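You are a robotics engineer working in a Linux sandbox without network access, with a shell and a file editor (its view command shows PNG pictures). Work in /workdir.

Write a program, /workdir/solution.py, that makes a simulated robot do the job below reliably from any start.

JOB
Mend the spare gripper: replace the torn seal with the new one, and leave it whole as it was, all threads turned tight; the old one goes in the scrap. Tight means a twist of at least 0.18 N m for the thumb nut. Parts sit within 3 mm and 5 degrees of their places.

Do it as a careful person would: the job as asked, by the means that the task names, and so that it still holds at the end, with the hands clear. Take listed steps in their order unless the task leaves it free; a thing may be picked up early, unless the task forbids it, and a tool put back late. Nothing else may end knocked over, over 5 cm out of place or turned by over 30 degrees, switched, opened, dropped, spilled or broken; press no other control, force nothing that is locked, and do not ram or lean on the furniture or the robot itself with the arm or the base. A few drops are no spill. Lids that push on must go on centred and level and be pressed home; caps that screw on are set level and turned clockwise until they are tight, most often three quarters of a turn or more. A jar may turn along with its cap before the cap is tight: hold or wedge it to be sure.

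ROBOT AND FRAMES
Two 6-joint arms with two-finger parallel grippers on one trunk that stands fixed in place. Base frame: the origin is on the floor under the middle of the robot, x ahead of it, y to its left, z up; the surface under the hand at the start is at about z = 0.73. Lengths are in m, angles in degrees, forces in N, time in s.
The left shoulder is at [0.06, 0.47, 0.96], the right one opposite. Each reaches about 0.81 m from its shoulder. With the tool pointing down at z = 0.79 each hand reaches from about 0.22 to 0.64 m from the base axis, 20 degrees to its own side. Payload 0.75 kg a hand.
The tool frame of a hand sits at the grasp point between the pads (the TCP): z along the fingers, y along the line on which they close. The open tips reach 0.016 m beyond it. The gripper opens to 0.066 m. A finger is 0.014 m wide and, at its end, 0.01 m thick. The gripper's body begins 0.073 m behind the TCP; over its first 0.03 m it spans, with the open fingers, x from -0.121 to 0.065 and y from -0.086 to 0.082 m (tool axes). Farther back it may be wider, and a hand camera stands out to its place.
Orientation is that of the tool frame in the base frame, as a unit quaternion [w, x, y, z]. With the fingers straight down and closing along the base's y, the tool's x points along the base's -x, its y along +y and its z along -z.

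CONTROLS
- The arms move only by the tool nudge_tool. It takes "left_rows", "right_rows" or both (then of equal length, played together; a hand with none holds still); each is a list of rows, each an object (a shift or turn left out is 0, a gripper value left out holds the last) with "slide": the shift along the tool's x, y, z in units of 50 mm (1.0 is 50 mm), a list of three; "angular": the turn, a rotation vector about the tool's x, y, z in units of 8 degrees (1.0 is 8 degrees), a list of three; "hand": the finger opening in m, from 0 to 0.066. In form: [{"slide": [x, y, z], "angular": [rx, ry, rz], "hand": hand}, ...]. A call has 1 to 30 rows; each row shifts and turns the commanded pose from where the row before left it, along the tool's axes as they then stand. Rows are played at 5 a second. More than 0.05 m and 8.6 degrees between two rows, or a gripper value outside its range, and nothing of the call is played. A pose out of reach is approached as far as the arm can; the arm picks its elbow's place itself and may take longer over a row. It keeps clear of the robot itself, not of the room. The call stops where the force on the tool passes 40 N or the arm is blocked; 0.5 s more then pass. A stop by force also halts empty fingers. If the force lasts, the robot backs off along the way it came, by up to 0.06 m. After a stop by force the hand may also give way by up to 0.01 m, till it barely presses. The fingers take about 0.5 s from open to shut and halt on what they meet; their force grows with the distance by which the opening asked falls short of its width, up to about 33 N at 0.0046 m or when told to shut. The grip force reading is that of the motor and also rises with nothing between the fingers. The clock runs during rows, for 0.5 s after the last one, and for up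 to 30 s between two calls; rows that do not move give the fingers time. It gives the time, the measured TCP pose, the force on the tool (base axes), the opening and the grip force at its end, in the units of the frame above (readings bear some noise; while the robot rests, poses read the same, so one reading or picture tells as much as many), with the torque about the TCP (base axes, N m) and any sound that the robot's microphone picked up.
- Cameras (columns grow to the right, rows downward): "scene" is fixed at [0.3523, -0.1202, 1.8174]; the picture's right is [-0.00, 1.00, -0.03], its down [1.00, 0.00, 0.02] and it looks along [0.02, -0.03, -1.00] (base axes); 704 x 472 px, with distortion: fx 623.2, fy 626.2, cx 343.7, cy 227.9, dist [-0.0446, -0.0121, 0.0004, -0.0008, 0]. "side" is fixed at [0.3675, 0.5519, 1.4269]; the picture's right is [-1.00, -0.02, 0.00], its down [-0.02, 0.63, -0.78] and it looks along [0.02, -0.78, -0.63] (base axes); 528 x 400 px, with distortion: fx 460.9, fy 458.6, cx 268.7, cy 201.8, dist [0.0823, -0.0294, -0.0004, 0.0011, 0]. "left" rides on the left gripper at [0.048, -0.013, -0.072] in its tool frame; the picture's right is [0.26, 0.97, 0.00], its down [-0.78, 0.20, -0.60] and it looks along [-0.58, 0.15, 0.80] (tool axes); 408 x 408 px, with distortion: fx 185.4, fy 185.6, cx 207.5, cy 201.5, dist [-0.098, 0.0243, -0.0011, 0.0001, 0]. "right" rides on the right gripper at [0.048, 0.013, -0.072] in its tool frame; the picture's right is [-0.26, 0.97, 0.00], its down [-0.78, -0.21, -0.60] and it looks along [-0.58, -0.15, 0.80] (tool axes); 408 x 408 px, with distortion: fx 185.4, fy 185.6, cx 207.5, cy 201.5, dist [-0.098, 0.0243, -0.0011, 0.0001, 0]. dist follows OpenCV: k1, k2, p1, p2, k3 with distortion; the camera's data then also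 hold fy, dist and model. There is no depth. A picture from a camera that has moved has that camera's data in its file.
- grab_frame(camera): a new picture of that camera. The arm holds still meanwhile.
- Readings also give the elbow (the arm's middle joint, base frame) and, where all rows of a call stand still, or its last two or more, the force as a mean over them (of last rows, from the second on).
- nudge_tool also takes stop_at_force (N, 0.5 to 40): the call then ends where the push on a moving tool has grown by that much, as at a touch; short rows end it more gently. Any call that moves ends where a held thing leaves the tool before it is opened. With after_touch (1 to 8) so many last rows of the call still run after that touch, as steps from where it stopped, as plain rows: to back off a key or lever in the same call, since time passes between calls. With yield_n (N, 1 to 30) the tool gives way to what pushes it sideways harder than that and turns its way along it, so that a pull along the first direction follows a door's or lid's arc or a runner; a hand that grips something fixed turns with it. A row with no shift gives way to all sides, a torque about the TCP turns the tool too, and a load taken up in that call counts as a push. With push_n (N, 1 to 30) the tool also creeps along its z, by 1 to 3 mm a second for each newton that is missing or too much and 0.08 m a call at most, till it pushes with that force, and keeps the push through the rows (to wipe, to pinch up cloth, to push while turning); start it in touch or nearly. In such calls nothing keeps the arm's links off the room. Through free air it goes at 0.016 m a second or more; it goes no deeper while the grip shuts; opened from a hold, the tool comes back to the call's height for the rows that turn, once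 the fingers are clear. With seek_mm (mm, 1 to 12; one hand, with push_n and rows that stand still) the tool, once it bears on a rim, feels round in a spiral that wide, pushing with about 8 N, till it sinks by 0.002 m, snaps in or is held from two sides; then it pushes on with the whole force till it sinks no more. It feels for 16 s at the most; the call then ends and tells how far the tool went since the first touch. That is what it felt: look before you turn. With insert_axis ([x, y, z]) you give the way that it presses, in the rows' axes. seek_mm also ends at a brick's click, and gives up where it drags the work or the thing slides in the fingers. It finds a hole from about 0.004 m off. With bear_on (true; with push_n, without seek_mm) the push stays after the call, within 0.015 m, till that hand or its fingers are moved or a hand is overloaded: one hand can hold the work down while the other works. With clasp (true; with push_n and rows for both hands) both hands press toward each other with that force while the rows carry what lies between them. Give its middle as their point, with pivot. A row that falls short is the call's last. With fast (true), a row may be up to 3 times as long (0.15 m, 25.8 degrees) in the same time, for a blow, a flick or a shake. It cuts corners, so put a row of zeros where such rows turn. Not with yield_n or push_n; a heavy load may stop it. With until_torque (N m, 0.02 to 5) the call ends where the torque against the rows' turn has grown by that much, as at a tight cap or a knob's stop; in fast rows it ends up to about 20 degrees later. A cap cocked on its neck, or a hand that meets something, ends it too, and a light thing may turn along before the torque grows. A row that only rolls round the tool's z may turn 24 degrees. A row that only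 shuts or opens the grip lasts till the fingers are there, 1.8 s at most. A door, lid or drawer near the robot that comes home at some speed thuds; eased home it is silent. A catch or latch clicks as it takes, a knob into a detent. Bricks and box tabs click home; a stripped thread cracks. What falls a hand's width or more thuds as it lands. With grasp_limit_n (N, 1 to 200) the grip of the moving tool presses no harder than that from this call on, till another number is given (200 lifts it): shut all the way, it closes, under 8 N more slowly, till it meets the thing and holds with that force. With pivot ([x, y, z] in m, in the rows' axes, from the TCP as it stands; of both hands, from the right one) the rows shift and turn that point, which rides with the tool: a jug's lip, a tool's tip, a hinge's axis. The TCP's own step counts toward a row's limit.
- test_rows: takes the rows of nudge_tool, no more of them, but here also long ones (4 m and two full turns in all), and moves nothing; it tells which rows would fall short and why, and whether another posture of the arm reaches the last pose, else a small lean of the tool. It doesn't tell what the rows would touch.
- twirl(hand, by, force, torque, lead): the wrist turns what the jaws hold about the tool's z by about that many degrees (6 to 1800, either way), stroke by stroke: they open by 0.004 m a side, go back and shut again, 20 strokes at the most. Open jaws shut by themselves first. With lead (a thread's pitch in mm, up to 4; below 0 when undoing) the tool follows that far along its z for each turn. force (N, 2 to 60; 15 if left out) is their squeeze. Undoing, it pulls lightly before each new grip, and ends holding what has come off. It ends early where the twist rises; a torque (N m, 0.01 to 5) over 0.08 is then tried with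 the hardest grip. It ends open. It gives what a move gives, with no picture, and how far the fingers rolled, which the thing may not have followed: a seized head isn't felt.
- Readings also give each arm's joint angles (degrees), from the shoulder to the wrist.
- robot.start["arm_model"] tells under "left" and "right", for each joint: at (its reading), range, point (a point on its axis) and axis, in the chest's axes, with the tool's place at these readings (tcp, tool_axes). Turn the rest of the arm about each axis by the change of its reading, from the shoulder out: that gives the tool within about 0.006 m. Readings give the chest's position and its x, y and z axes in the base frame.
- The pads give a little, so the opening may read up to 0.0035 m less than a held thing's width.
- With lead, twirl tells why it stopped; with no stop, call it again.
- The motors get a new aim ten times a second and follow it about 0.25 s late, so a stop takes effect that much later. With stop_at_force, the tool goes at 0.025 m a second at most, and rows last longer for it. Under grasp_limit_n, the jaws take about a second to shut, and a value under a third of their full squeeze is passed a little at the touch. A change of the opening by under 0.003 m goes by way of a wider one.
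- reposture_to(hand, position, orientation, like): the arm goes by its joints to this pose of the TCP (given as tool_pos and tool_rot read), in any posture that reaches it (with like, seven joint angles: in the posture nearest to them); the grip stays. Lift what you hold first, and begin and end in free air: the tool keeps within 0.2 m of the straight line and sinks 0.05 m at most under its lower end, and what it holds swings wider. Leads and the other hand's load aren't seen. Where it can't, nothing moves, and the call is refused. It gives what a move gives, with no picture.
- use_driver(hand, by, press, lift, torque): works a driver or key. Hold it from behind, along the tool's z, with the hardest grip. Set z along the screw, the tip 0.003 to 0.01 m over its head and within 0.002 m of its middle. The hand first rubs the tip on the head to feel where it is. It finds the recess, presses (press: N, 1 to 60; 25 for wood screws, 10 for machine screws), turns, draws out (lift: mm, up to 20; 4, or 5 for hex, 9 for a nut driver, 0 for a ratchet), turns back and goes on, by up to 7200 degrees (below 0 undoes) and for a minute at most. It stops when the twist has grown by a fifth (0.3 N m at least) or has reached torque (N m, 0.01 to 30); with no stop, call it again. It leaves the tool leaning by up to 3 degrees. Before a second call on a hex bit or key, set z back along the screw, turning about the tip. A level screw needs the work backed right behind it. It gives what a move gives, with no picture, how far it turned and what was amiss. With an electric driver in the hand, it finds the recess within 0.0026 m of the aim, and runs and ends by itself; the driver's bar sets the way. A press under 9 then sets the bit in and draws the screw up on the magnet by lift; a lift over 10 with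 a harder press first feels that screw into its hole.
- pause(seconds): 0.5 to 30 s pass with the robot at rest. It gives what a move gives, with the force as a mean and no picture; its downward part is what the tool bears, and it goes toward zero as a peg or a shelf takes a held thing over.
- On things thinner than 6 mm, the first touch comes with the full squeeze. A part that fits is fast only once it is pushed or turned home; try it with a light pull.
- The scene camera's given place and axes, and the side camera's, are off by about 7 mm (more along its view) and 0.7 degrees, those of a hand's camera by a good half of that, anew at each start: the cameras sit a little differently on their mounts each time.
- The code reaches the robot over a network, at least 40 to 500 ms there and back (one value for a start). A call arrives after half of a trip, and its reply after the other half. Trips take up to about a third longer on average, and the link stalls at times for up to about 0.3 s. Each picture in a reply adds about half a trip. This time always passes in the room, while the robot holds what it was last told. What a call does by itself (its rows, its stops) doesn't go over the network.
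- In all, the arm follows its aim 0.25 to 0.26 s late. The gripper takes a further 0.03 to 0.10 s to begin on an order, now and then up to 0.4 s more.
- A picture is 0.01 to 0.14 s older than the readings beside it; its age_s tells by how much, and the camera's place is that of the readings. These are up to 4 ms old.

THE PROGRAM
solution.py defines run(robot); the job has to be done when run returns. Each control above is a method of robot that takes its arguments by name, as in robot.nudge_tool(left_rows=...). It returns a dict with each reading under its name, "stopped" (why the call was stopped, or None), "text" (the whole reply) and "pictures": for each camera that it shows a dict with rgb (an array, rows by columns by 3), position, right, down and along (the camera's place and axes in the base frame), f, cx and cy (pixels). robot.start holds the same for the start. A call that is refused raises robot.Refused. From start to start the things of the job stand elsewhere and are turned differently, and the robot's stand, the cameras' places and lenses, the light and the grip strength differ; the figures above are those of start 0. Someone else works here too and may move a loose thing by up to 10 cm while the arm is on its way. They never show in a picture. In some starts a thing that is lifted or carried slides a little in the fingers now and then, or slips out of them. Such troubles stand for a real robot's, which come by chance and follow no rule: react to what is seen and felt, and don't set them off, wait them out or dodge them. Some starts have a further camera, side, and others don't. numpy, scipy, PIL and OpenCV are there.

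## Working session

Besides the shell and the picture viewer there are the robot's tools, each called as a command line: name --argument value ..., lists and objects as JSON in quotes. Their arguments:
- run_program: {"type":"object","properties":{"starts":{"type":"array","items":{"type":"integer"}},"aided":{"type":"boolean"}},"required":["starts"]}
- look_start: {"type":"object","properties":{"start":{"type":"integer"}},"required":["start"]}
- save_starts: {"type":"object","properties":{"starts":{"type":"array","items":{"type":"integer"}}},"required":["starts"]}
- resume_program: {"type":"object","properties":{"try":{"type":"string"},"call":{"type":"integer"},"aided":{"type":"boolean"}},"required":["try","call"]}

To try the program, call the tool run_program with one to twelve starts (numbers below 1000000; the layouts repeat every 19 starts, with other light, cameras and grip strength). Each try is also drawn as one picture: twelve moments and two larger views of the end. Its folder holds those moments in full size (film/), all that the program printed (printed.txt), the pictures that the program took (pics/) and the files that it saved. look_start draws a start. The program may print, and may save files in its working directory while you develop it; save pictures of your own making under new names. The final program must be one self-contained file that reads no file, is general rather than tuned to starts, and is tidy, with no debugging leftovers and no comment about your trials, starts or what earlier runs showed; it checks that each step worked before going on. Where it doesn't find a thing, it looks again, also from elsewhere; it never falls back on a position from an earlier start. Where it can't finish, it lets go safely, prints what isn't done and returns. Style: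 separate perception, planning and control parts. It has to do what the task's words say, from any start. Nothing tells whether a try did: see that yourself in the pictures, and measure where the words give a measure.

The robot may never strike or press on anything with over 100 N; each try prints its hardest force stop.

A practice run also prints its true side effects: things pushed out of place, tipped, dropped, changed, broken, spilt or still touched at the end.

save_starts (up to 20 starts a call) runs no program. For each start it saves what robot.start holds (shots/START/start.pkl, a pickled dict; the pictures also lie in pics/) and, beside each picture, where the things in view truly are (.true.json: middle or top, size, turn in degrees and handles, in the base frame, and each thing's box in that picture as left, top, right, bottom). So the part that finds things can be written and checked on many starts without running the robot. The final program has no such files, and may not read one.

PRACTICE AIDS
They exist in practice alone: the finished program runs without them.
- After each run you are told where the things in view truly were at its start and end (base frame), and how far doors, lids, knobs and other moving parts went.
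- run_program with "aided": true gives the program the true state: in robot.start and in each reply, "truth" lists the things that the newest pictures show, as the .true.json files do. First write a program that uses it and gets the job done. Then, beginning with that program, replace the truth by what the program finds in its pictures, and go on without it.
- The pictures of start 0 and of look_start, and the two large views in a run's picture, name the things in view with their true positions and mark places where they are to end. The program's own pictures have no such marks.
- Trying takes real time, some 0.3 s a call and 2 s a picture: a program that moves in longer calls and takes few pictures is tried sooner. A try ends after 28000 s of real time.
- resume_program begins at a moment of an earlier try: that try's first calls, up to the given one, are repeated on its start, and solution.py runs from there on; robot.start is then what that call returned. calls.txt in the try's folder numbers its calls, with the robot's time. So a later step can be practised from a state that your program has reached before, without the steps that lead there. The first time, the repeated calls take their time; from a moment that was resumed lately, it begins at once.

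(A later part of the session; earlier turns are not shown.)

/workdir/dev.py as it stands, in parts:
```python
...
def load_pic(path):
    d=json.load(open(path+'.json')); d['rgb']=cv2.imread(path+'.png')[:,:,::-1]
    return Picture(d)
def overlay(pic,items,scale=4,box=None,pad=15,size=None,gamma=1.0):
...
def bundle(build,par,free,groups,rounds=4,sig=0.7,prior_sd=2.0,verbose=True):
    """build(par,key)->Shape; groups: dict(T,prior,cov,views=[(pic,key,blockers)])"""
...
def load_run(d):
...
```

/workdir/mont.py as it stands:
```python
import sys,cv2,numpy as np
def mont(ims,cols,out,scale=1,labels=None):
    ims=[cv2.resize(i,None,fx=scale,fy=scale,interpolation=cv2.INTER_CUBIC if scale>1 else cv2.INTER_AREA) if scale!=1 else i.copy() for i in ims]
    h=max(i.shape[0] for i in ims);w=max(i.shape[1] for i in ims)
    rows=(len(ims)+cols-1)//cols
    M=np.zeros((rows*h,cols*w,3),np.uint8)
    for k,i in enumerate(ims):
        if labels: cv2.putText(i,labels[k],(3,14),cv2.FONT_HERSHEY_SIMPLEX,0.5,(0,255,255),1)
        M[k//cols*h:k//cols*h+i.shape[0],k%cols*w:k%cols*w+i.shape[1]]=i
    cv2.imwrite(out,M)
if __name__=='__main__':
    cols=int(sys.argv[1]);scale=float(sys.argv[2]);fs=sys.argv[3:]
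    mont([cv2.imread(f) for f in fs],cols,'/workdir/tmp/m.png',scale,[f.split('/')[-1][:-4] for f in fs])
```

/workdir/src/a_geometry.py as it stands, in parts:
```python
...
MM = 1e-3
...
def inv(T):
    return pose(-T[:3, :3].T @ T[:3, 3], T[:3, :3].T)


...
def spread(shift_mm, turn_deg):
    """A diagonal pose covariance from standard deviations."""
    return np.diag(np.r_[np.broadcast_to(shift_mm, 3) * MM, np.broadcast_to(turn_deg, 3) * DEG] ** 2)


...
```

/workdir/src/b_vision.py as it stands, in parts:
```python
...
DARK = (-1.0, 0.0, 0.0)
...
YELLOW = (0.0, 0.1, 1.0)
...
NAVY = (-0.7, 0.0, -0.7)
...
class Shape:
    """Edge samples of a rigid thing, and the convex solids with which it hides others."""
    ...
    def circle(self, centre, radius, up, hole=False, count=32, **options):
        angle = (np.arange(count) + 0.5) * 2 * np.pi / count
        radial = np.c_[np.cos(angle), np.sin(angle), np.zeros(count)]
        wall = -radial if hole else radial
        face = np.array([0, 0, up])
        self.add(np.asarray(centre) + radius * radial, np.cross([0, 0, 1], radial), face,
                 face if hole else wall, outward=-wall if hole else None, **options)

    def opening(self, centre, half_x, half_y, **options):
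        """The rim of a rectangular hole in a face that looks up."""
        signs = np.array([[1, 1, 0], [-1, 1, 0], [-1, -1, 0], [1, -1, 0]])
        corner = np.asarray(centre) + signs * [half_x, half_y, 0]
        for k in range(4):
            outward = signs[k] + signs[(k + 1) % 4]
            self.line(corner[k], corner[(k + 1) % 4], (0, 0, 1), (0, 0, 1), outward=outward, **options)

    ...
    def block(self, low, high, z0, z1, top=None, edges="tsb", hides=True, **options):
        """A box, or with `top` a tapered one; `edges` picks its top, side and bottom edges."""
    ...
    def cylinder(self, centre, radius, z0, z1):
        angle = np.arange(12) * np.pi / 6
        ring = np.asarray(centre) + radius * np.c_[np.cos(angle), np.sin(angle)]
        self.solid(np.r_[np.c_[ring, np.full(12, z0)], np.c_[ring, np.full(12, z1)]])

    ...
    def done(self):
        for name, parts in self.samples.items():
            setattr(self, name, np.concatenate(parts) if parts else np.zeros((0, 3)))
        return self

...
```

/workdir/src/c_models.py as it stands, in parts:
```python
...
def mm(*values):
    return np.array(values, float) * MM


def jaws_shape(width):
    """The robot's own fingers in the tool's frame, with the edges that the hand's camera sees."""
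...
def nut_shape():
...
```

resume_program --try "runs/007_start0" --call 126 --aided true

```text
start 0: the program ran to its end; ended at 447 s after 150 calls; force stops 0; side effects: none; picture: runs/008_start0/film.png
truly, at the start (base frame, m): seal middle [0.376, 0.017, 0.749], turned -83.0 degrees; cover plate middle [0.414, -0.13, 0.856], turned -90.0 degrees; thumb nut middle [0.414, -0.067, 0.869], turned -90.0 degrees; gripper finger middle [0.414, -0.107, 0.901], turned -90.0 degrees; thumb nut middle [0.414, -0.193, 0.869], turned -90.0 degrees; gripper finger middle [0.414, -0.153, 0.901], turned 90.0 degrees; torn seal middle [0.414, -0.13, 0.847], turned -90.0 degrees; scrap top [0.504, -0.4, 0.733], turned -90.0 degrees; seal block middle [0.376, 0.017, 0.737], turned -83.0 degrees
truly, at the end (base frame, m): seal middle [0.376, 0.017, 0.749], turned -83.0 degrees; cover plate middle [0.335, -0.52, 0.734], turned 179.0 degrees; thumb nut middle [0.388, -0.382, 0.738], turned 144.0 degrees; gripper finger middle [0.315, -0.327, 0.769], turned 180.0 degrees; thumb nut middle [0.388, -0.32, 0.738], turned -95.0 degrees; gripper finger middle [0.316, -0.417, 0.769], turned 179.0 degrees; torn seal middle [0.5, -0.398, 0.739], turned -90.0 degrees; scrap top [0.505, -0.4, 0.733], turned -90.0 degrees; seal block middle [0.376, 0.017, 0.737], turned -83.0 degrees; leaflet middle [0.675, -0.026, 0.863], turned -104.0 degrees; garnish board middle [0.349, 0.445, 0.803], turned 0.0 degrees; garnish board middle [0.349, 0.49, 0.803], turned 0.0 degrees; scrap tray middle [0.505, -0.4, 0.745], turned -90.0 degrees; garnish board middle [0.349, 0.535, 0.803], turned 0.0 degrees; board block middle [0.349, 0.49, 0.743], turned -90.0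 degrees; beaker middle [0.514, 0.445, 0.771], turned 90.0 degrees
95.0 0 [0.73, 0.746]
look 233 [  -0.1    0.4    0.4 |   0.1  -0.3  -0.0] match 0.81 n 467
look 235 [   0.2    0.5   -0.3 |  -0.1  -0.1   0.0] match 0.82 n 461
look 237 [   0.2   -0.1    0.1 |   0.1  -0.1  -0.1] match 0.80 n 456
look 239 [  -0.5    1.5   -0.0 |   0.2  -0.0  -0.0] match 0.84 n 464
look 241 [   0.0    0.7   -0.0 |   0.1   0.0   0.0] match 0.86 n 285
look 243 [  -0.2    0.3    0.2 |   0.1   0.0  -0.0] match 0.85 n 387
CHECKPOINT torn call 243
at seal [  -0.2   -0.8  129.0 |   0.1  -0.2  90.1] q5 -42.0 F [ 0.4  0.7 -1.8] M [0.0, -0.05, 0.02] w 0.0661 0.1  {'time': 402.9}
look 246 [  -0.5    0.1    0.1 |   0.1  -0.1   0.0] match 0.81 n 361
shut [   0.3   -1.6  129.3 |   0.1  -0.1  90.2] q5 -42.1 F [0.1 0.6 0.6] M [0.02, -0.04, 0.01] w 0.0531 33.1  {'time': 404.7}
look 248 [   0.3    0.3   -0.1 |   0.1  -0.0   0.0] match 0.79 n 329
lift [   0.2   -2.1  134.0 |  -0.2   0.2  90.2] q5 -41.9 F [ 5.   3.5 -6.4] M [-0.01, -0.18, 0.0] w 0.0531 32.8  {'time': 406.9}
look: nothing
   true torn seal [0.413, -0.131, 0.852] -90.0 0 [0.846, 0.857]
lift [   0.2   -1.9  149.3 |   0.0   0.0  90.1] q5 -42.0 F [ 5.   4.3 -3.8] M [-0.05, 0.08, 0.01] w 0.0531 32.9  {'time': 409.8}
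look: nothing
   true torn seal [0.413, -0.131, 0.867] -90.0 0 [0.862, 0.872]
lift [  -0.2   -2.5  172.8 |  -0.1   0.0  90.1] q5 -42.0 F [ 2.   2.  -1.8] M [-0.12, 0.05, 0.0] w 0.0531 32.2  {'time': 412.9}
look: nothing
   true torn seal [0.413, -0.131, 0.89] -90.0 2 [0.883, 0.898]
lift [  -0.0   -2.3  197.3 |  -0.0  -0.0  89.8] q5 -41.8 F [ 1.9  1.6 -1.2] M [-0.09, 0.09, -0.01] w 0.0531 33.4  {'time': 416.1}
look: nothing
   true torn seal [0.413, -0.131, 0.915] -90.0 2 [0.907, 0.922]
down [  86.5 -267.8   19.8 |   0.5  -0.6  89.9] q5 -77.3 F [-0.5  1.   1. ] M [0.04, -0.03, 0.04] w 0.0531 32.9  {'time': 424.9}
   true cover plate [0.335, -0.52, 0.734] 179.0 0 [0.73, 0.739]
   true thumb nut [0.388, -0.382, 0.738] 144.0 0 [0.73, 0.746]
   true thumb nut [0.388, -0.32, 0.738] -95.0 0 [0.73, 0.746]
   true torn seal [0.5, -0.398, 0.739] -90.0 0 [0.734, 0.744]
look 266 [  -0.5    0.6    1.0 |   0.1  -0.0  -0.0] match 0.81 n 263
look 268 [  -0.2   -0.1    0.1 |  -0.0  -0.1   0.0] match 0.83 n 251
look 270 [   0.0    0.8    0.4 |   0.2  -0.1  -0.1] match 0.84 n 241
look 272 [  -0.2    0.7    0.5 |  -0.0  -0.1   0.0] match 0.88 n 283
look 274 [   0.4    0.5    0.1 |  -0.0  -0.0  -0.1] match 0.90 n 165
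look 276 [   0.0    0.1    0.3 |  -0.0  -0.1   0.0] match 0.89 n 228
CHECKPOINT bare call 276
```

```bash
cd /workdir && cat runs/008*/printed.txt | cut -c1-170 | head -75; P=runs/008_start0/pics; ls $P/*right.png | wc -l;  python3 mont.py 6 0.8 $(ls $P/*right.png | tail -36)
```

```text
shut [   0.1  -62.7  157.1 |  -0.2   0.6 -89.8] q5 131.4 F [-0.7  0.4 -0.2] M [-0.03, 0.01, -0.01] w 0.0247 32.8  {'time': 199.7}
look 132 [  -0.0    0.2    0.4 |   0.0   0.1   0.0] match 0.88 n 194
look 134 [  -0.1    0.2    0.3 |   0.1   0.0   0.0] match 0.90 n 274
down [ -24.9 -188.5   19.3 |   0.3  -0.1  -0.2] q5 28.5 F [-2.7 -1.   9.2] M [-0.1, 0.05, 0.04] w 0.0247 33.2  {'time': 214.3}
   true cover plate [0.414, -0.13, 0.856] -90.0 0 [0.852, 0.861]
   true thumb nut [0.414, -0.067, 0.869] -90.0 0 [0.861, 0.877]
   true thumb nut [0.388, -0.32, 0.738] -95.0 0 [0.73, 0.746]
look 144 [  -0.2   -0.1   -1.4 |  -0.0  -0.1  -0.0] match 0.76 n 457
look 147 [  -0.1    0.1   -0.5 |  -0.0  -0.1   0.1] match 0.83 n 441
at nut [  -0.1   62.8  150.7 |   0.1   0.1 -90.2] q5 143.0 F [ 5.8  4.8 -0.3] M [-0.07, 0.1, 0.02] w 0.0361 0.0  {'time': 236.7}
rolled [  -1.8   64.1  152.0 |  -0.3  -0.0 -170.5] q5 -136.5 F [-0.7 -0.2  0.4] M [0.4, -0.11, -0.06] w 0.024 33.5  {'time': 241.5}
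rolled [  -1.8   64.0  153.8 |  -0.3  -0.0 -170.1] q5 -136.8 F [1.2 3.7 3.7] M [0.12, -0.06, -0.05] w 0.0245 33.2  {'time': 251.2}
rolled [  -2.3   64.3  154.5 |  -0.3  -0.2 -170.1] q5 -136.7 F [-2.3 -1.3  3. ] M [0.21, -0.11, -0.02] w 0.0251 33.1  {'time': 263.4}
rolled [  -1.4   64.1  155.3 |  -0.3  -0.0 -170.6] q5 -136.4 F [-1.6 -1.   0.4] M [0.33, -0.01, -0.04] w 0.0246 33.3  {'time': 274.2}
rolled [  -2.0   64.2  157.8 |   0.1  -0.5 -170.4] q5 -136.3 F [1.8 1.8 5.2] M [0.11, 0.0, -0.04] w 0.0241 33.0  {'time': 286.3}
rolled [  -0.3   64.1  159.6 |   0.1  -0.1 -170.3] q5 -136.7 F [-0.9 -0.7 -0.2] M [-0.08, 0.14, -0.01] w 0.0247 33.2  {'time': 298.6}
rolled [  -0.5   64.1  158.1 |  -0.1   0.1 -170.3] q5 -136.8 F [-1.4 -0.8 -0.9] M [-0.02, -0.01, -0.05] w 0.0251 33.2  {'time': 309.5}
rolled [   0.6   64.2  159.8 |   0.3   0.3 -170.3] q5 -136.8 F [-0.2 -0.3  0.3] M [-0.06, 0.06, 0.01] w 0.024 33.0  {'time': 319.2}
pull [  -0.4   63.3  164.7 |  -0.3  -0.3 -170.1] q5 -136.9 F [-1.6 -2.4 -2.5] M [0.13, -0.07, 0.01] w 0.024 32.6  {'time': 320.2}
look 195 [  -1.0    0.1    0.1 |   0.0   0.3   0.0] match 0.84 n 423
look 198 [  -0.6    0.6    0.9 |  -0.1  -0.1   0.0] match 0.91 n 275
down [ -26.6 -250.9   22.1 |   0.8  -0.5  -0.4] q5 18.2 F [-2.2  0.3  5.8] M [-0.01, -0.08, -0.04] w 0.0241 33.0  {'time': 338.5}
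   true cover plate [0.414, -0.13, 0.856] -90.0 0 [0.852, 0.861]
   true thumb nut [0.388, -0.382, 0.738] 144.0 0 [0.73, 0.746]
   true thumb nut [0.388, -0.32, 0.738] -95.0 0 [0.73, 0.746]
look 208 [  -0.4    0.1   -0.1 |  -0.0  -0.2  -0.0] match 0.90 n 388
CHECKPOINT plate call 208
look 210 [  -0.2    0.2   -0.2 |   0.0  -0.2  -0.1] match 0.85 n 367
at plate [  -0.2    0.1  140.4 |   0.2  -0.0  90.1] q5 -42.3 F [ 0.   0.7 -0.5] M [0.03, -0.04, -0.01] w 0.0657 0.1  {'time': 354.2}
look 213 [  -0.2    0.0    0.0 |  -0.0  -0.1  -0.1] match 0.82 n 357
shut [  -0.1   -0.3  140.7 |   0.0  -0.0  90.1] q5 -42.2 F [-1.1 -1.6 -0.6] M [0.06, -0.09, 0.03] w 0.0552 33.0  {'time': 356.0}
look 215 [   0.3    0.7   -0.5 |   0.1   0.2   0.1] match 0.82 n 329
lift [   0.0   -0.6  147.0 |  -0.2   0.5  90.1] q5 -42.0 F [ 2.9  3.3 -4.2] M [-0.08, 0.0, -0.01] w 0.0552 33.3  {'time': 358.2}
look: nothing
   true cover plate [0.413, -0.131, 0.863] -90.0 1 [0.858, 0.869]
   true torn seal [0.413, -0.13, 0.847] -90.0 0 [0.842, 0.852]
lift [  -0.2   -0.8  158.0 |  -0.1   0.4  90.2] q5 -42.2 F [ 1.4  1.3 -2.6] M [0.02, -0.01, 0.02] w 0.0552 33.4  {'time': 360.5}
look: nothing
   true cover plate [0.413, -0.131, 0.874] -90.0 0 [0.869, 0.879]
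   true torn seal [0.413, -0.13, 0.847] -90.0 0 [0.842, 0.852]
lift [  -0.3   -0.9  172.8 |  -0.1   0.4  90.0] q5 -42.0 F [ 2.5  1.2 -1.6] M [-0.05, 0.0, 0.06] w 0.0552 33.0  {'time': 363.0}
look: nothing
   true cover plate [0.413, -0.131, 0.889] -90.0 0 [0.884, 0.894]
   true torn seal [0.413, -0.13, 0.847] -90.0 0 [0.842, 0.852]
lift [  -0.4   -1.3  196.2 |  -0.0   0.6  89.9] q5 -42.0 F [ 0.5  0.2 -3.8] M [-0.02, -0.03, -0.02] w 0.0552 32.7  {'time': 366.2}
look: nothing
   true cover plate [0.413, -0.131, 0.912] -90.0 1 [0.907, 0.918]
   true torn seal [0.413, -0.13, 0.847] -90.0 0 [0.842, 0.852]
down [ -78.2 -388.8   16.4 |   0.9  -0.4  -0.7] q5 -7.9 F [-3.8  2.4 11.1] M [-0.19, -0.14, -0.14] w 0.0552 32.5  {'time': 376.2}
   true cover plate [0.335, -0.52, 0.734] 179.0 0 [0.73, 0.739]
   true thumb nut [0.388, -0.382, 0.738] 144.0 0 [0.73, 0.746]
   true thumb nut [0.388, -0.32, 0.738] -95.0 0 [0.73, 0.746]
look 233 [  -0.1    0.4    0.4 |   0.1  -0.3  -0.0] match 0.81 n 467
look 235 [   0.2    0.5   -0.3 |  -0.1  -0.1   0.0] match 0.82 n 461
look 237 [   0.2   -0.1    0.1 |   0.1  -0.1  -0.1] match 0.80 n 456
look 239 [  -0.5    1.5   -0.0 |   0.2  -0.0  -0.0] match 0.84 n 464
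look 241 [   0.0    0.7   -0.0 |   0.1   0.0   0.0] match 0.86 n 285
look 243 [  -0.2    0.3    0.2 |   0.1   0.0  -0.0] match 0.85 n 387
CHECKPOINT torn call 243
at seal [  -0.2   -0.8  129.0 |   0.1  -0.2  90.1] q5 -42.0 F [ 0.4  0.7 -1.8] M [0.0, -0.05, 0.02] w 0.0661 0.1  {'time': 402.9}
look 246 [  -0.5    0.1    0.1 |   0.1  -0.1   0.0] match 0.81 n 361
shut [   0.3   -1.6  129.3 |   0.1  -0.1  90.2] q5 -42.1 F [0.1 0.6 0.6] M [0.02, -0.04, 0.01] w 0.0531 33.1  {'time': 404.7}
look 248 [   0.3    0.3   -0.1 |   0.1  -0.0   0.0] match 0.79 n 329
lift [   0.2   -2.1  134.0 |  -0.2   0.2  90.2] q5 -41.9 F [ 5.   3.5 -6.4] M [-0.01, -0.18, 0.0] w 0.0531 32.8  {'time': 406.9}
look: nothing
   true torn seal [0.413, -0.131, 0.852] -90.0 0 [0.846, 0.857]
lift [   0.2   -1.9  149.3 |   0.0   0.0  90.1] q5 -42.0 F [ 5.   4.3 -3.8] M [-0.05, 0.08, 0.01] w 0.0531 32.9  {'time': 409.8}
look: nothing
   true torn seal [0.413, -0.131, 0.867] -90.0 0 [0.862, 0.872]
lift [  -0.2   -2.5  172.8 |  -0.1   0.0  90.1] q5 -42.0 F [ 2.   2.  -1.8] M [-0.12, 0.05, 0.0] w 0.0531 32.2  {'time': 412.9}
look: nothing
   true torn seal [0.413, -0.131, 0.89] -90.0 2 [0.883, 0.898]
lift [  -0.0   -2.3  197.3 |  -0.0  -0.0  89.8] q5 -41.8 F [ 1.9  1.6 -1.2] M [-0.09, 0.09, -0.01] w 0.0531 33.4  {'time': 416.1}
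look: nothing
   true torn seal [0.413, -0.131, 0.915] -90.0 2 [0.907, 0.922]
42
```

View /workdir/tmp/m.png

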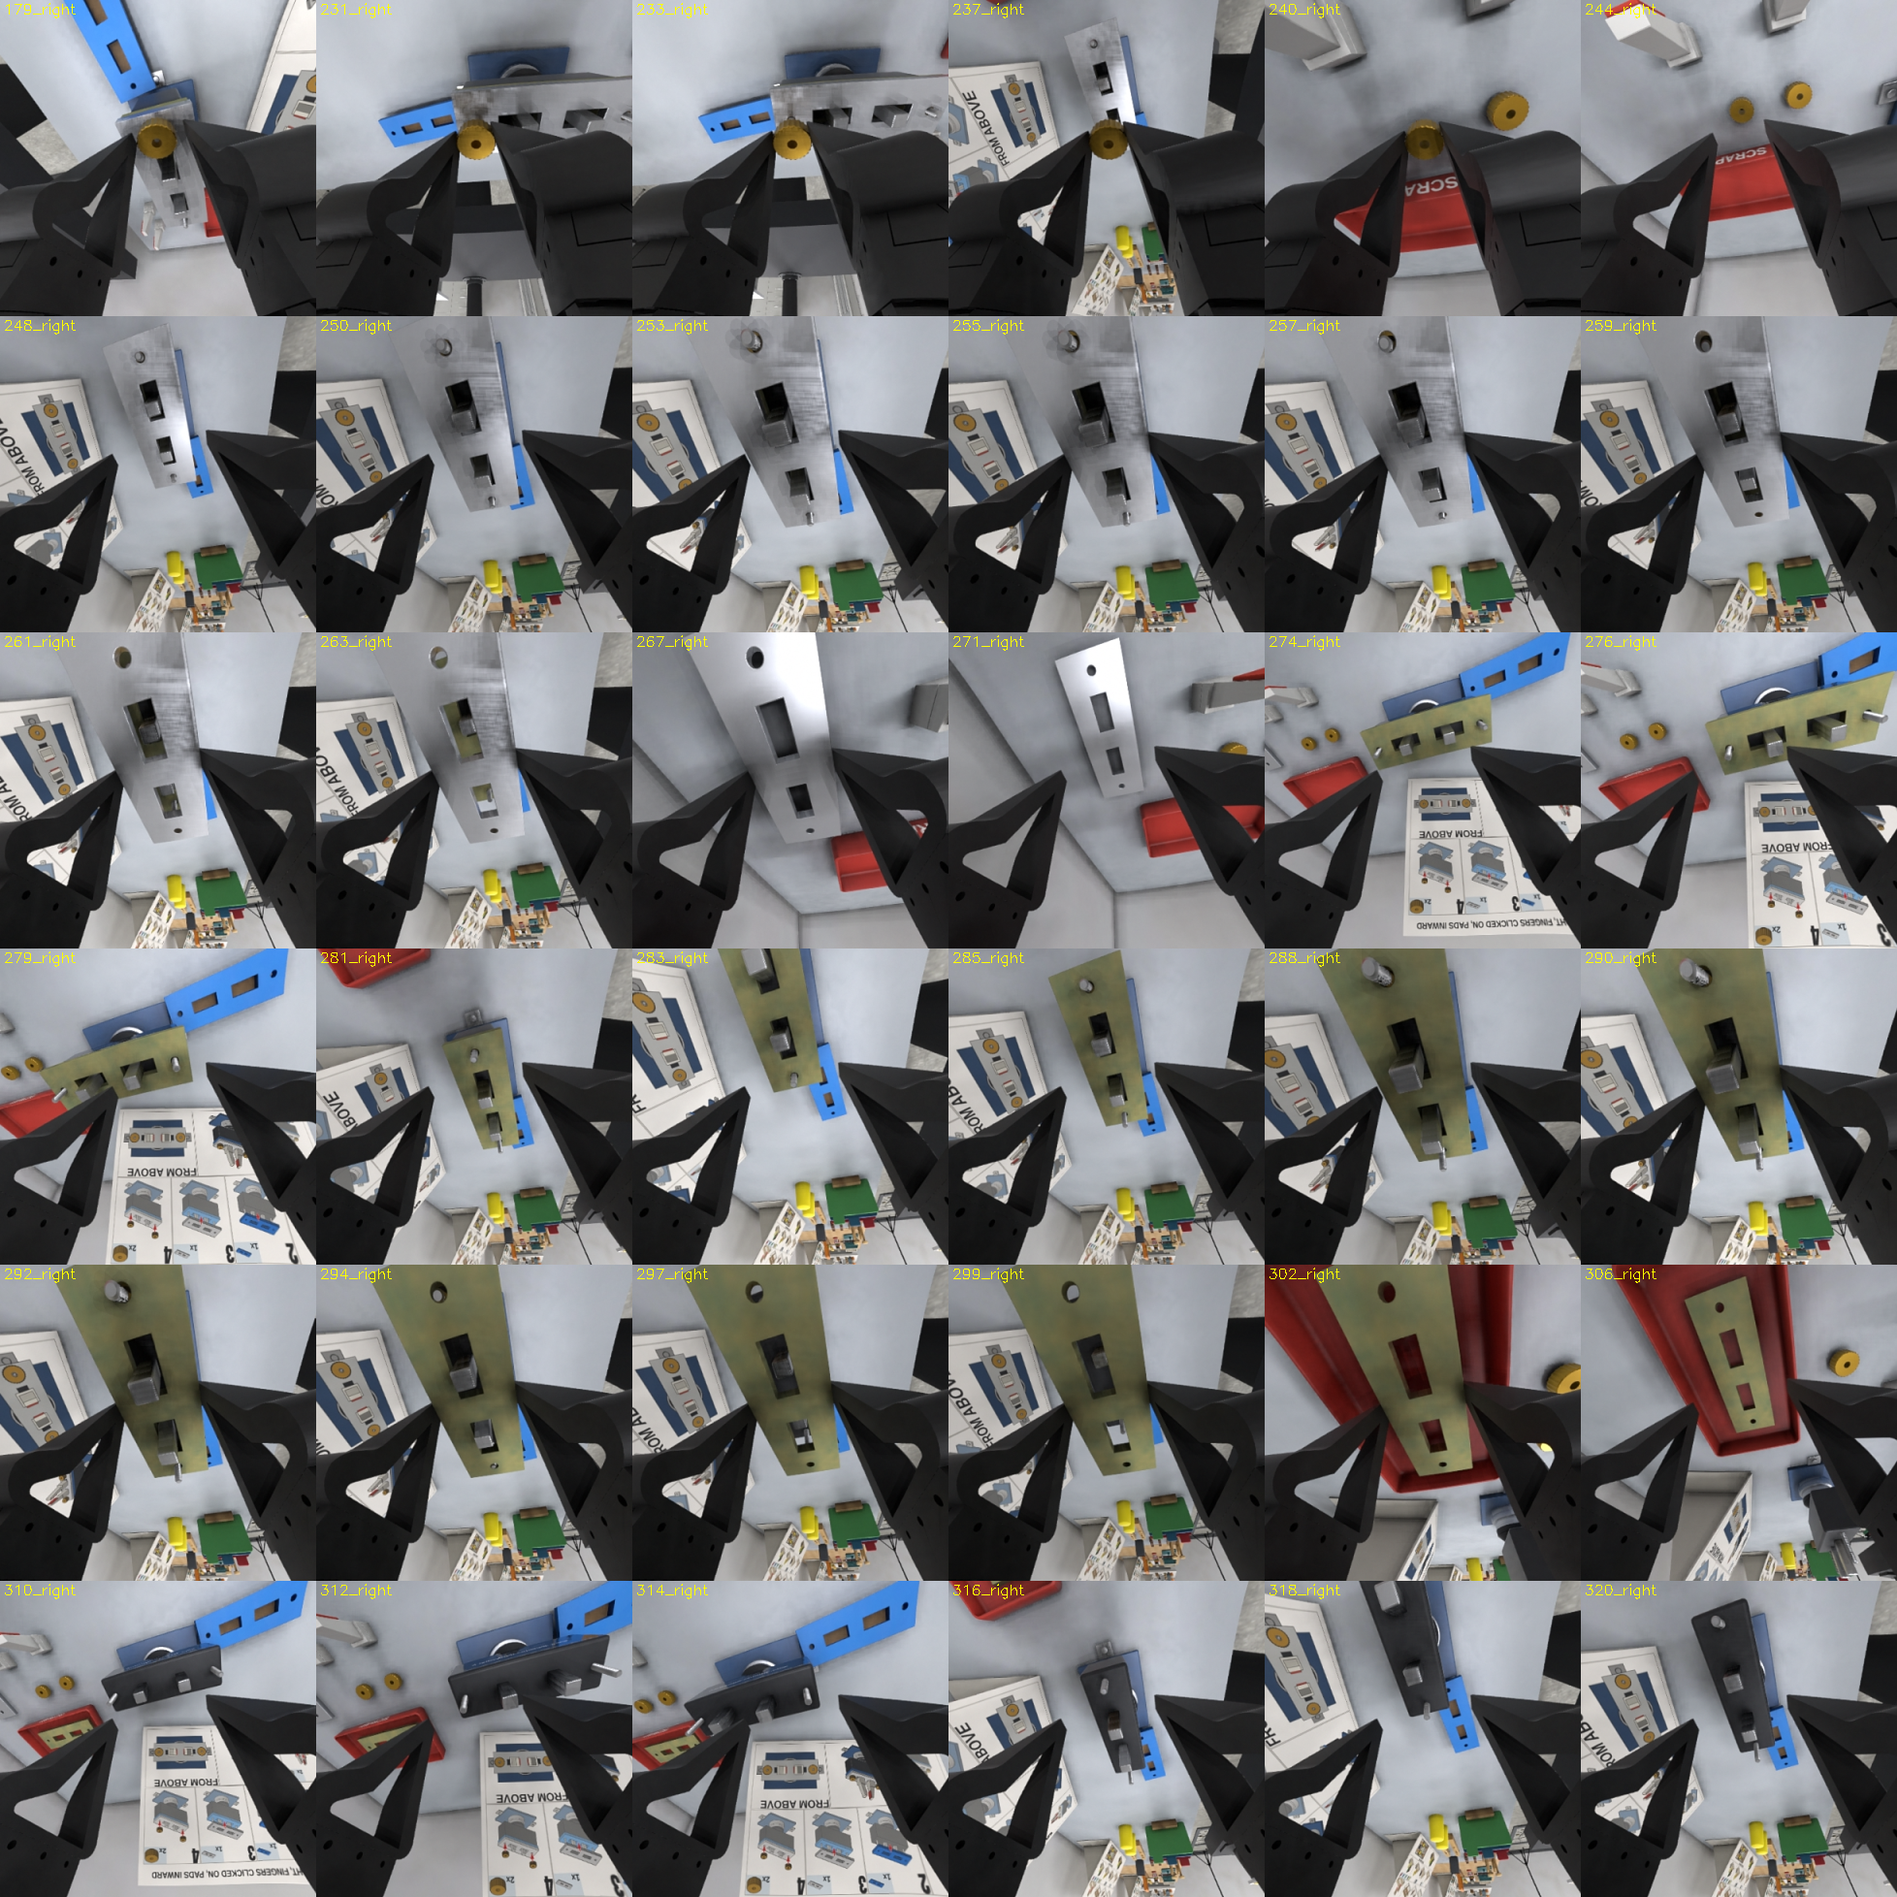

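```bash
cd /workdir && cat > t1.py <<'E'
import cv2,numpy as np
from mont import mont
P='runs/008_start0/pics/'
def crop(f,b,s): 
    im=cv2.imread(P+f+'_right.png')[b[1]:b[3],b[0]:b[2]]
    return cv2.resize(im,None,fx=s,fy=s,interpolation=cv2.INTER_CUBIC)
mont([crop('312',(160,40,408,190),3.4),crop('276',(160,40,408,190),3.4),crop('288',(100,0,220,70),7),crop('253',(100,0,220,70),7),crop('294',(100,0,220,70),7),crop('259',(100,0,220,70),7)],2,'tmp/m.png')
E
python3 t1.py
```

```text
(no output)
```

View /workdir/tmp/m.png

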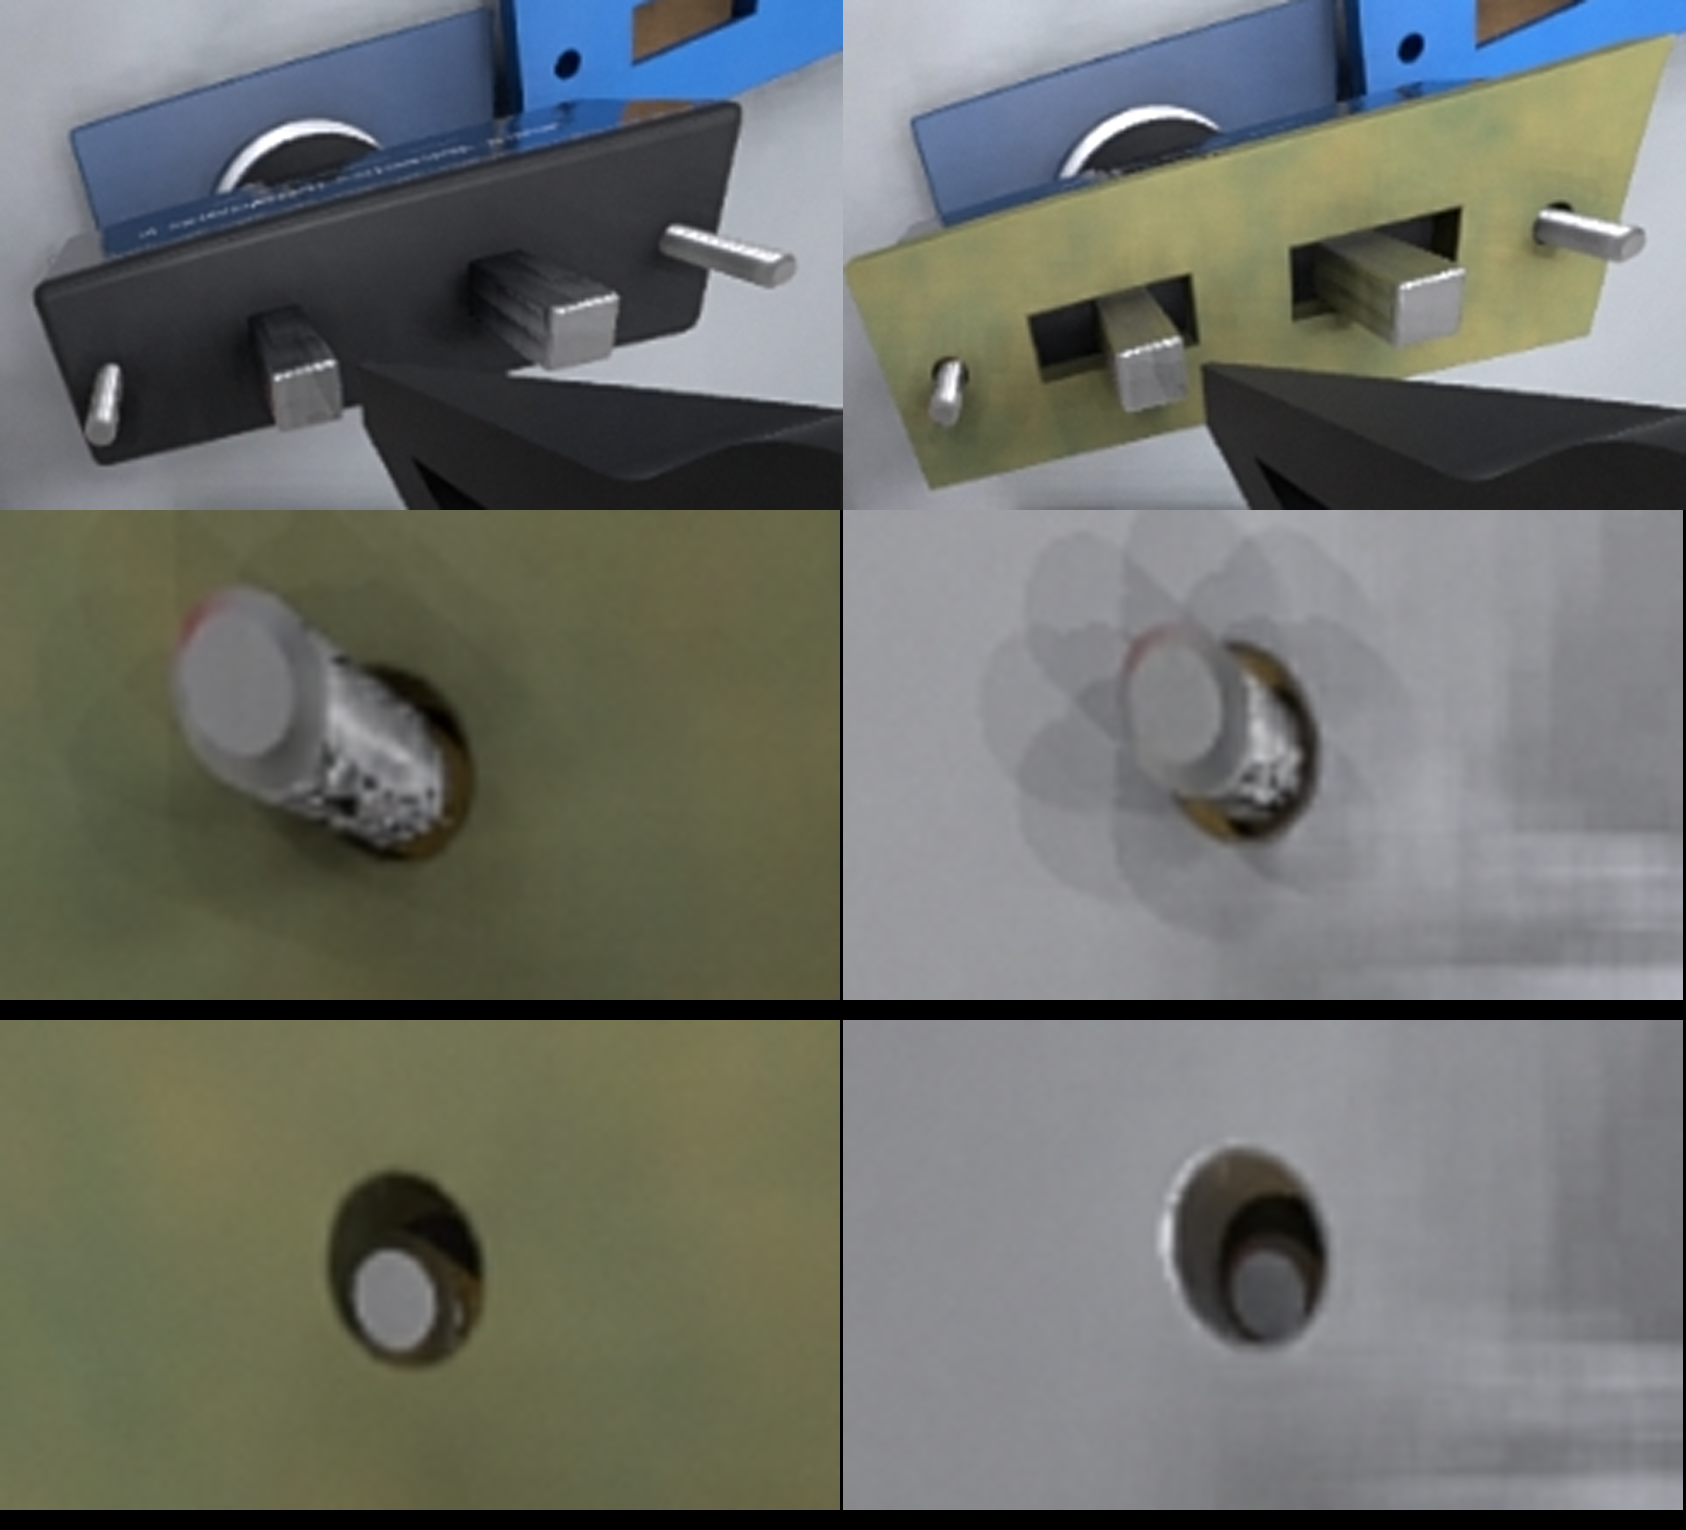

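```bash
cd /workdir && cat > t2.py <<'E'
from dev import *
log=load_run('runs/008_start0')
fits={}
for name,kw,r in log:
    if name=='grab_frame': last=r['pictures']['right']['file']
    if name=='fit': fits[last[-9:-6]]=(load_pic(last),kw)
def build(p,key):
    S=Shape()
    S.block(mm(-50.5,-70.5),mm(50.5,70.5),0,5.4*MM,edges="tb",look=NAVY,only="outline")
    if key=='bare': S.block(mm(-p['bx'],-p['by']),mm(p['bx'],p['by']),52.7*MM,p['bz']*MM,edges='t',look=DARK,only="outline")
    else: S.block(mm(-p['bx'],-p['by']),mm(p['bx'],p['by']),52.7*MM,p['bz']*MM,edges='')
    S.cylinder((0,0),31*MM,5*MM,22*MM);S.cylinder((0,0),24*MM,22*MM,53*MM)
    for e in (1,-1):
        S.block(mm(-p['px'],e*p['pc']-p['py']),mm(p['px'],e*p['pc']+p['py']),.11,p['pz']*MM,edges='t',pitch=1*MM)
        S.circle(mm(0,e*63,p['sz']),p['sr']*MM,1,only='outline',count=16)
        S.cylinder((0,e*.063),.003,.11,p['sz']*MM)
    if key!='bare':
        k=key[0];z=(122 if k=='t' else 131)*MM
        S.block(-mm(p[k+'x'],p[k+'y']),mm(p[k+'x'],p[k+'y']),z-.009,z,edges='t',**({'look':YELLOW,'only':'outline'} if k=='t' else {}))
        for e in (1,-1):
            S.opening((0,e*p[k+'c']*MM,z),p[k+'a']*MM,p[k+'b']*MM,look=DARK,pitch=1.5*MM)
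            S.circle((0,e*.063,z),p[k+'r']*MM,1,hole=True,look=DARK,count=20)
    return S.done()
par=dict(bx=23.2,by=74,bz=112,px=5.3,py=5.3,pc=24,pz=148.3,sz=142,sr=3,tx=27,ty=77,tc=26.7,ta=7.5,tb=17.4,tr=4,mx=28,my=78,mc=26.7,ma=7.5,mb=17.4,mr=4)
groups=[]
for key,ks in (('bare','310 312 314 316 318 320'),('torn','274 276 279 281 283 285 288'),('metal','237 248 250 253')):
    for k in ks.split():
        pic,kw=fits[k];bl=[(jaws_shape(kw['width']),inv(kw['mount']),1*MM)]
        if kw['held']: bl.append((nut_shape(),inv(kw['mount'])@kw['held'][1],3*MM))
        groups.append(dict(T=kw['T'],prior=kw['T'],cov=spread(1,.3),views=[(pic,key,bl)],k=k))
bundle(build,par,list(par),groups,rounds=5,prior_sd=1.5)
mont([overlay(G['views'][0][0],[(build(par,G['views'][0][1]),G['T'],G['views'][0][2])],size=600) for G in groups if G['k'] in '312 320 316 276 288 253'],3,'tmp/m.png')
E
python3 t2.py; ls shots/0 shots/0/pics; python3 -c "
import json;d=json.load(open('/workdir/shots/0/pics/000_scene.true.json'));print(d if isinstance(d,list) else d)" | cut -c1-3000
```

```text
rms 0.314 n 4991 bx=23.49(0.04) by=74.60(0.07) bz=109.98(0.13) px=5.88(0.01) py=5.84(0.01) pc=24.03(0.02) pz=148.73(0.05) sz=141.19(0.10) sr=2.89(0.04) tx=26.91(0.02) ty=77.01(0.04) tc=27.01(0.03) ta=7.72(0.02) tb=17.05(0.03) tr=4.10(0.03) mx=27.82(0.02) my=77.65(0.06) mc=26.84(0.03) ma=7.70(0.02) mb=17.12(0.03) mr=4.07(0.03)
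shots/0:
pics
start.pkl

shots/0/pics:
000_left.json
000_left.png
000_left.true.json
000_right.json
000_right.png
000_right.true.json
000_scene.json
000_scene.png
000_scene.true.json
000_side.json
000_side.png
000_side.true.json
{'time_s': 0.0, 'things': [{'name': 'seal', 'centre': [0.376, 0.017, 0.749], 'size': [0.154, 0.054, 0.01], 'yaw': -83.0, 'tilt': 0, 'foot_top_z': [0.744, 0.754], 'box': [413, 205, 506, 248]}, {'name': 'cover plate', 'centre': [0.414, -0.13, 0.856], 'size': [0.156, 0.056, 0.009], 'yaw': -90.0, 'tilt': 0, 'foot_top_z': [0.852, 0.861], 'box': [322, 234, 424, 271]}, {'name': 'thumb nut', 'centre': [0.414, -0.067, 0.869], 'size': [0.026, 0.025, 0.016], 'yaw': -90.0, 'tilt': 0, 'foot_top_z': [0.861, 0.877], 'box': [406, 244, 424, 262]}, {'name': 'gripper finger', 'centre': [0.414, -0.107, 0.901], 'size': [0.027, 0.026, 0.078], 'yaw': -90.0, 'tilt': 0, 'foot_top_z': [0.862, 0.94], 'box': [379, 244, 397, 264]}, {'name': 'thumb nut', 'centre': [0.414, -0.193, 0.869], 'size': [0.026, 0.025, 0.016], 'yaw': -90.0, 'tilt': 0, 'foot_top_z': [0.861, 0.877], 'box': [323, 244, 340, 262]}, {'name': 'gripper finger', 'centre': [0.414, -0.153, 0.901], 'size': [0.027, 0.026, 0.078], 'yaw': 90.0, 'tilt': 0, 'foot_top_z': [0.862, 0.94], 'box': [349, 244, 367, 263]}, {'name': 'torn seal', 'centre': [0.414, -0.13, 0.847], 'size': [0.154, 0.054, 0.01], 'yaw': -90.0, 'tilt': 0, 'foot_top_z': [0.842, 0.852]}, {'name': 'scrap', 'top': [0.504, -0.4, 0.733], 'size': [0.2, 0.11], 'yaw': -90.0}, {'name': 'seal block', 'centre': [0.376, 0.017, 0.737], 'size': [0.12, 0.034, 0.014], 'yaw': -83.0, 'tilt': 0, 'foot_top_z': [0.73, 0.744], 'box': [424, 219, 485, 234]}]}
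```

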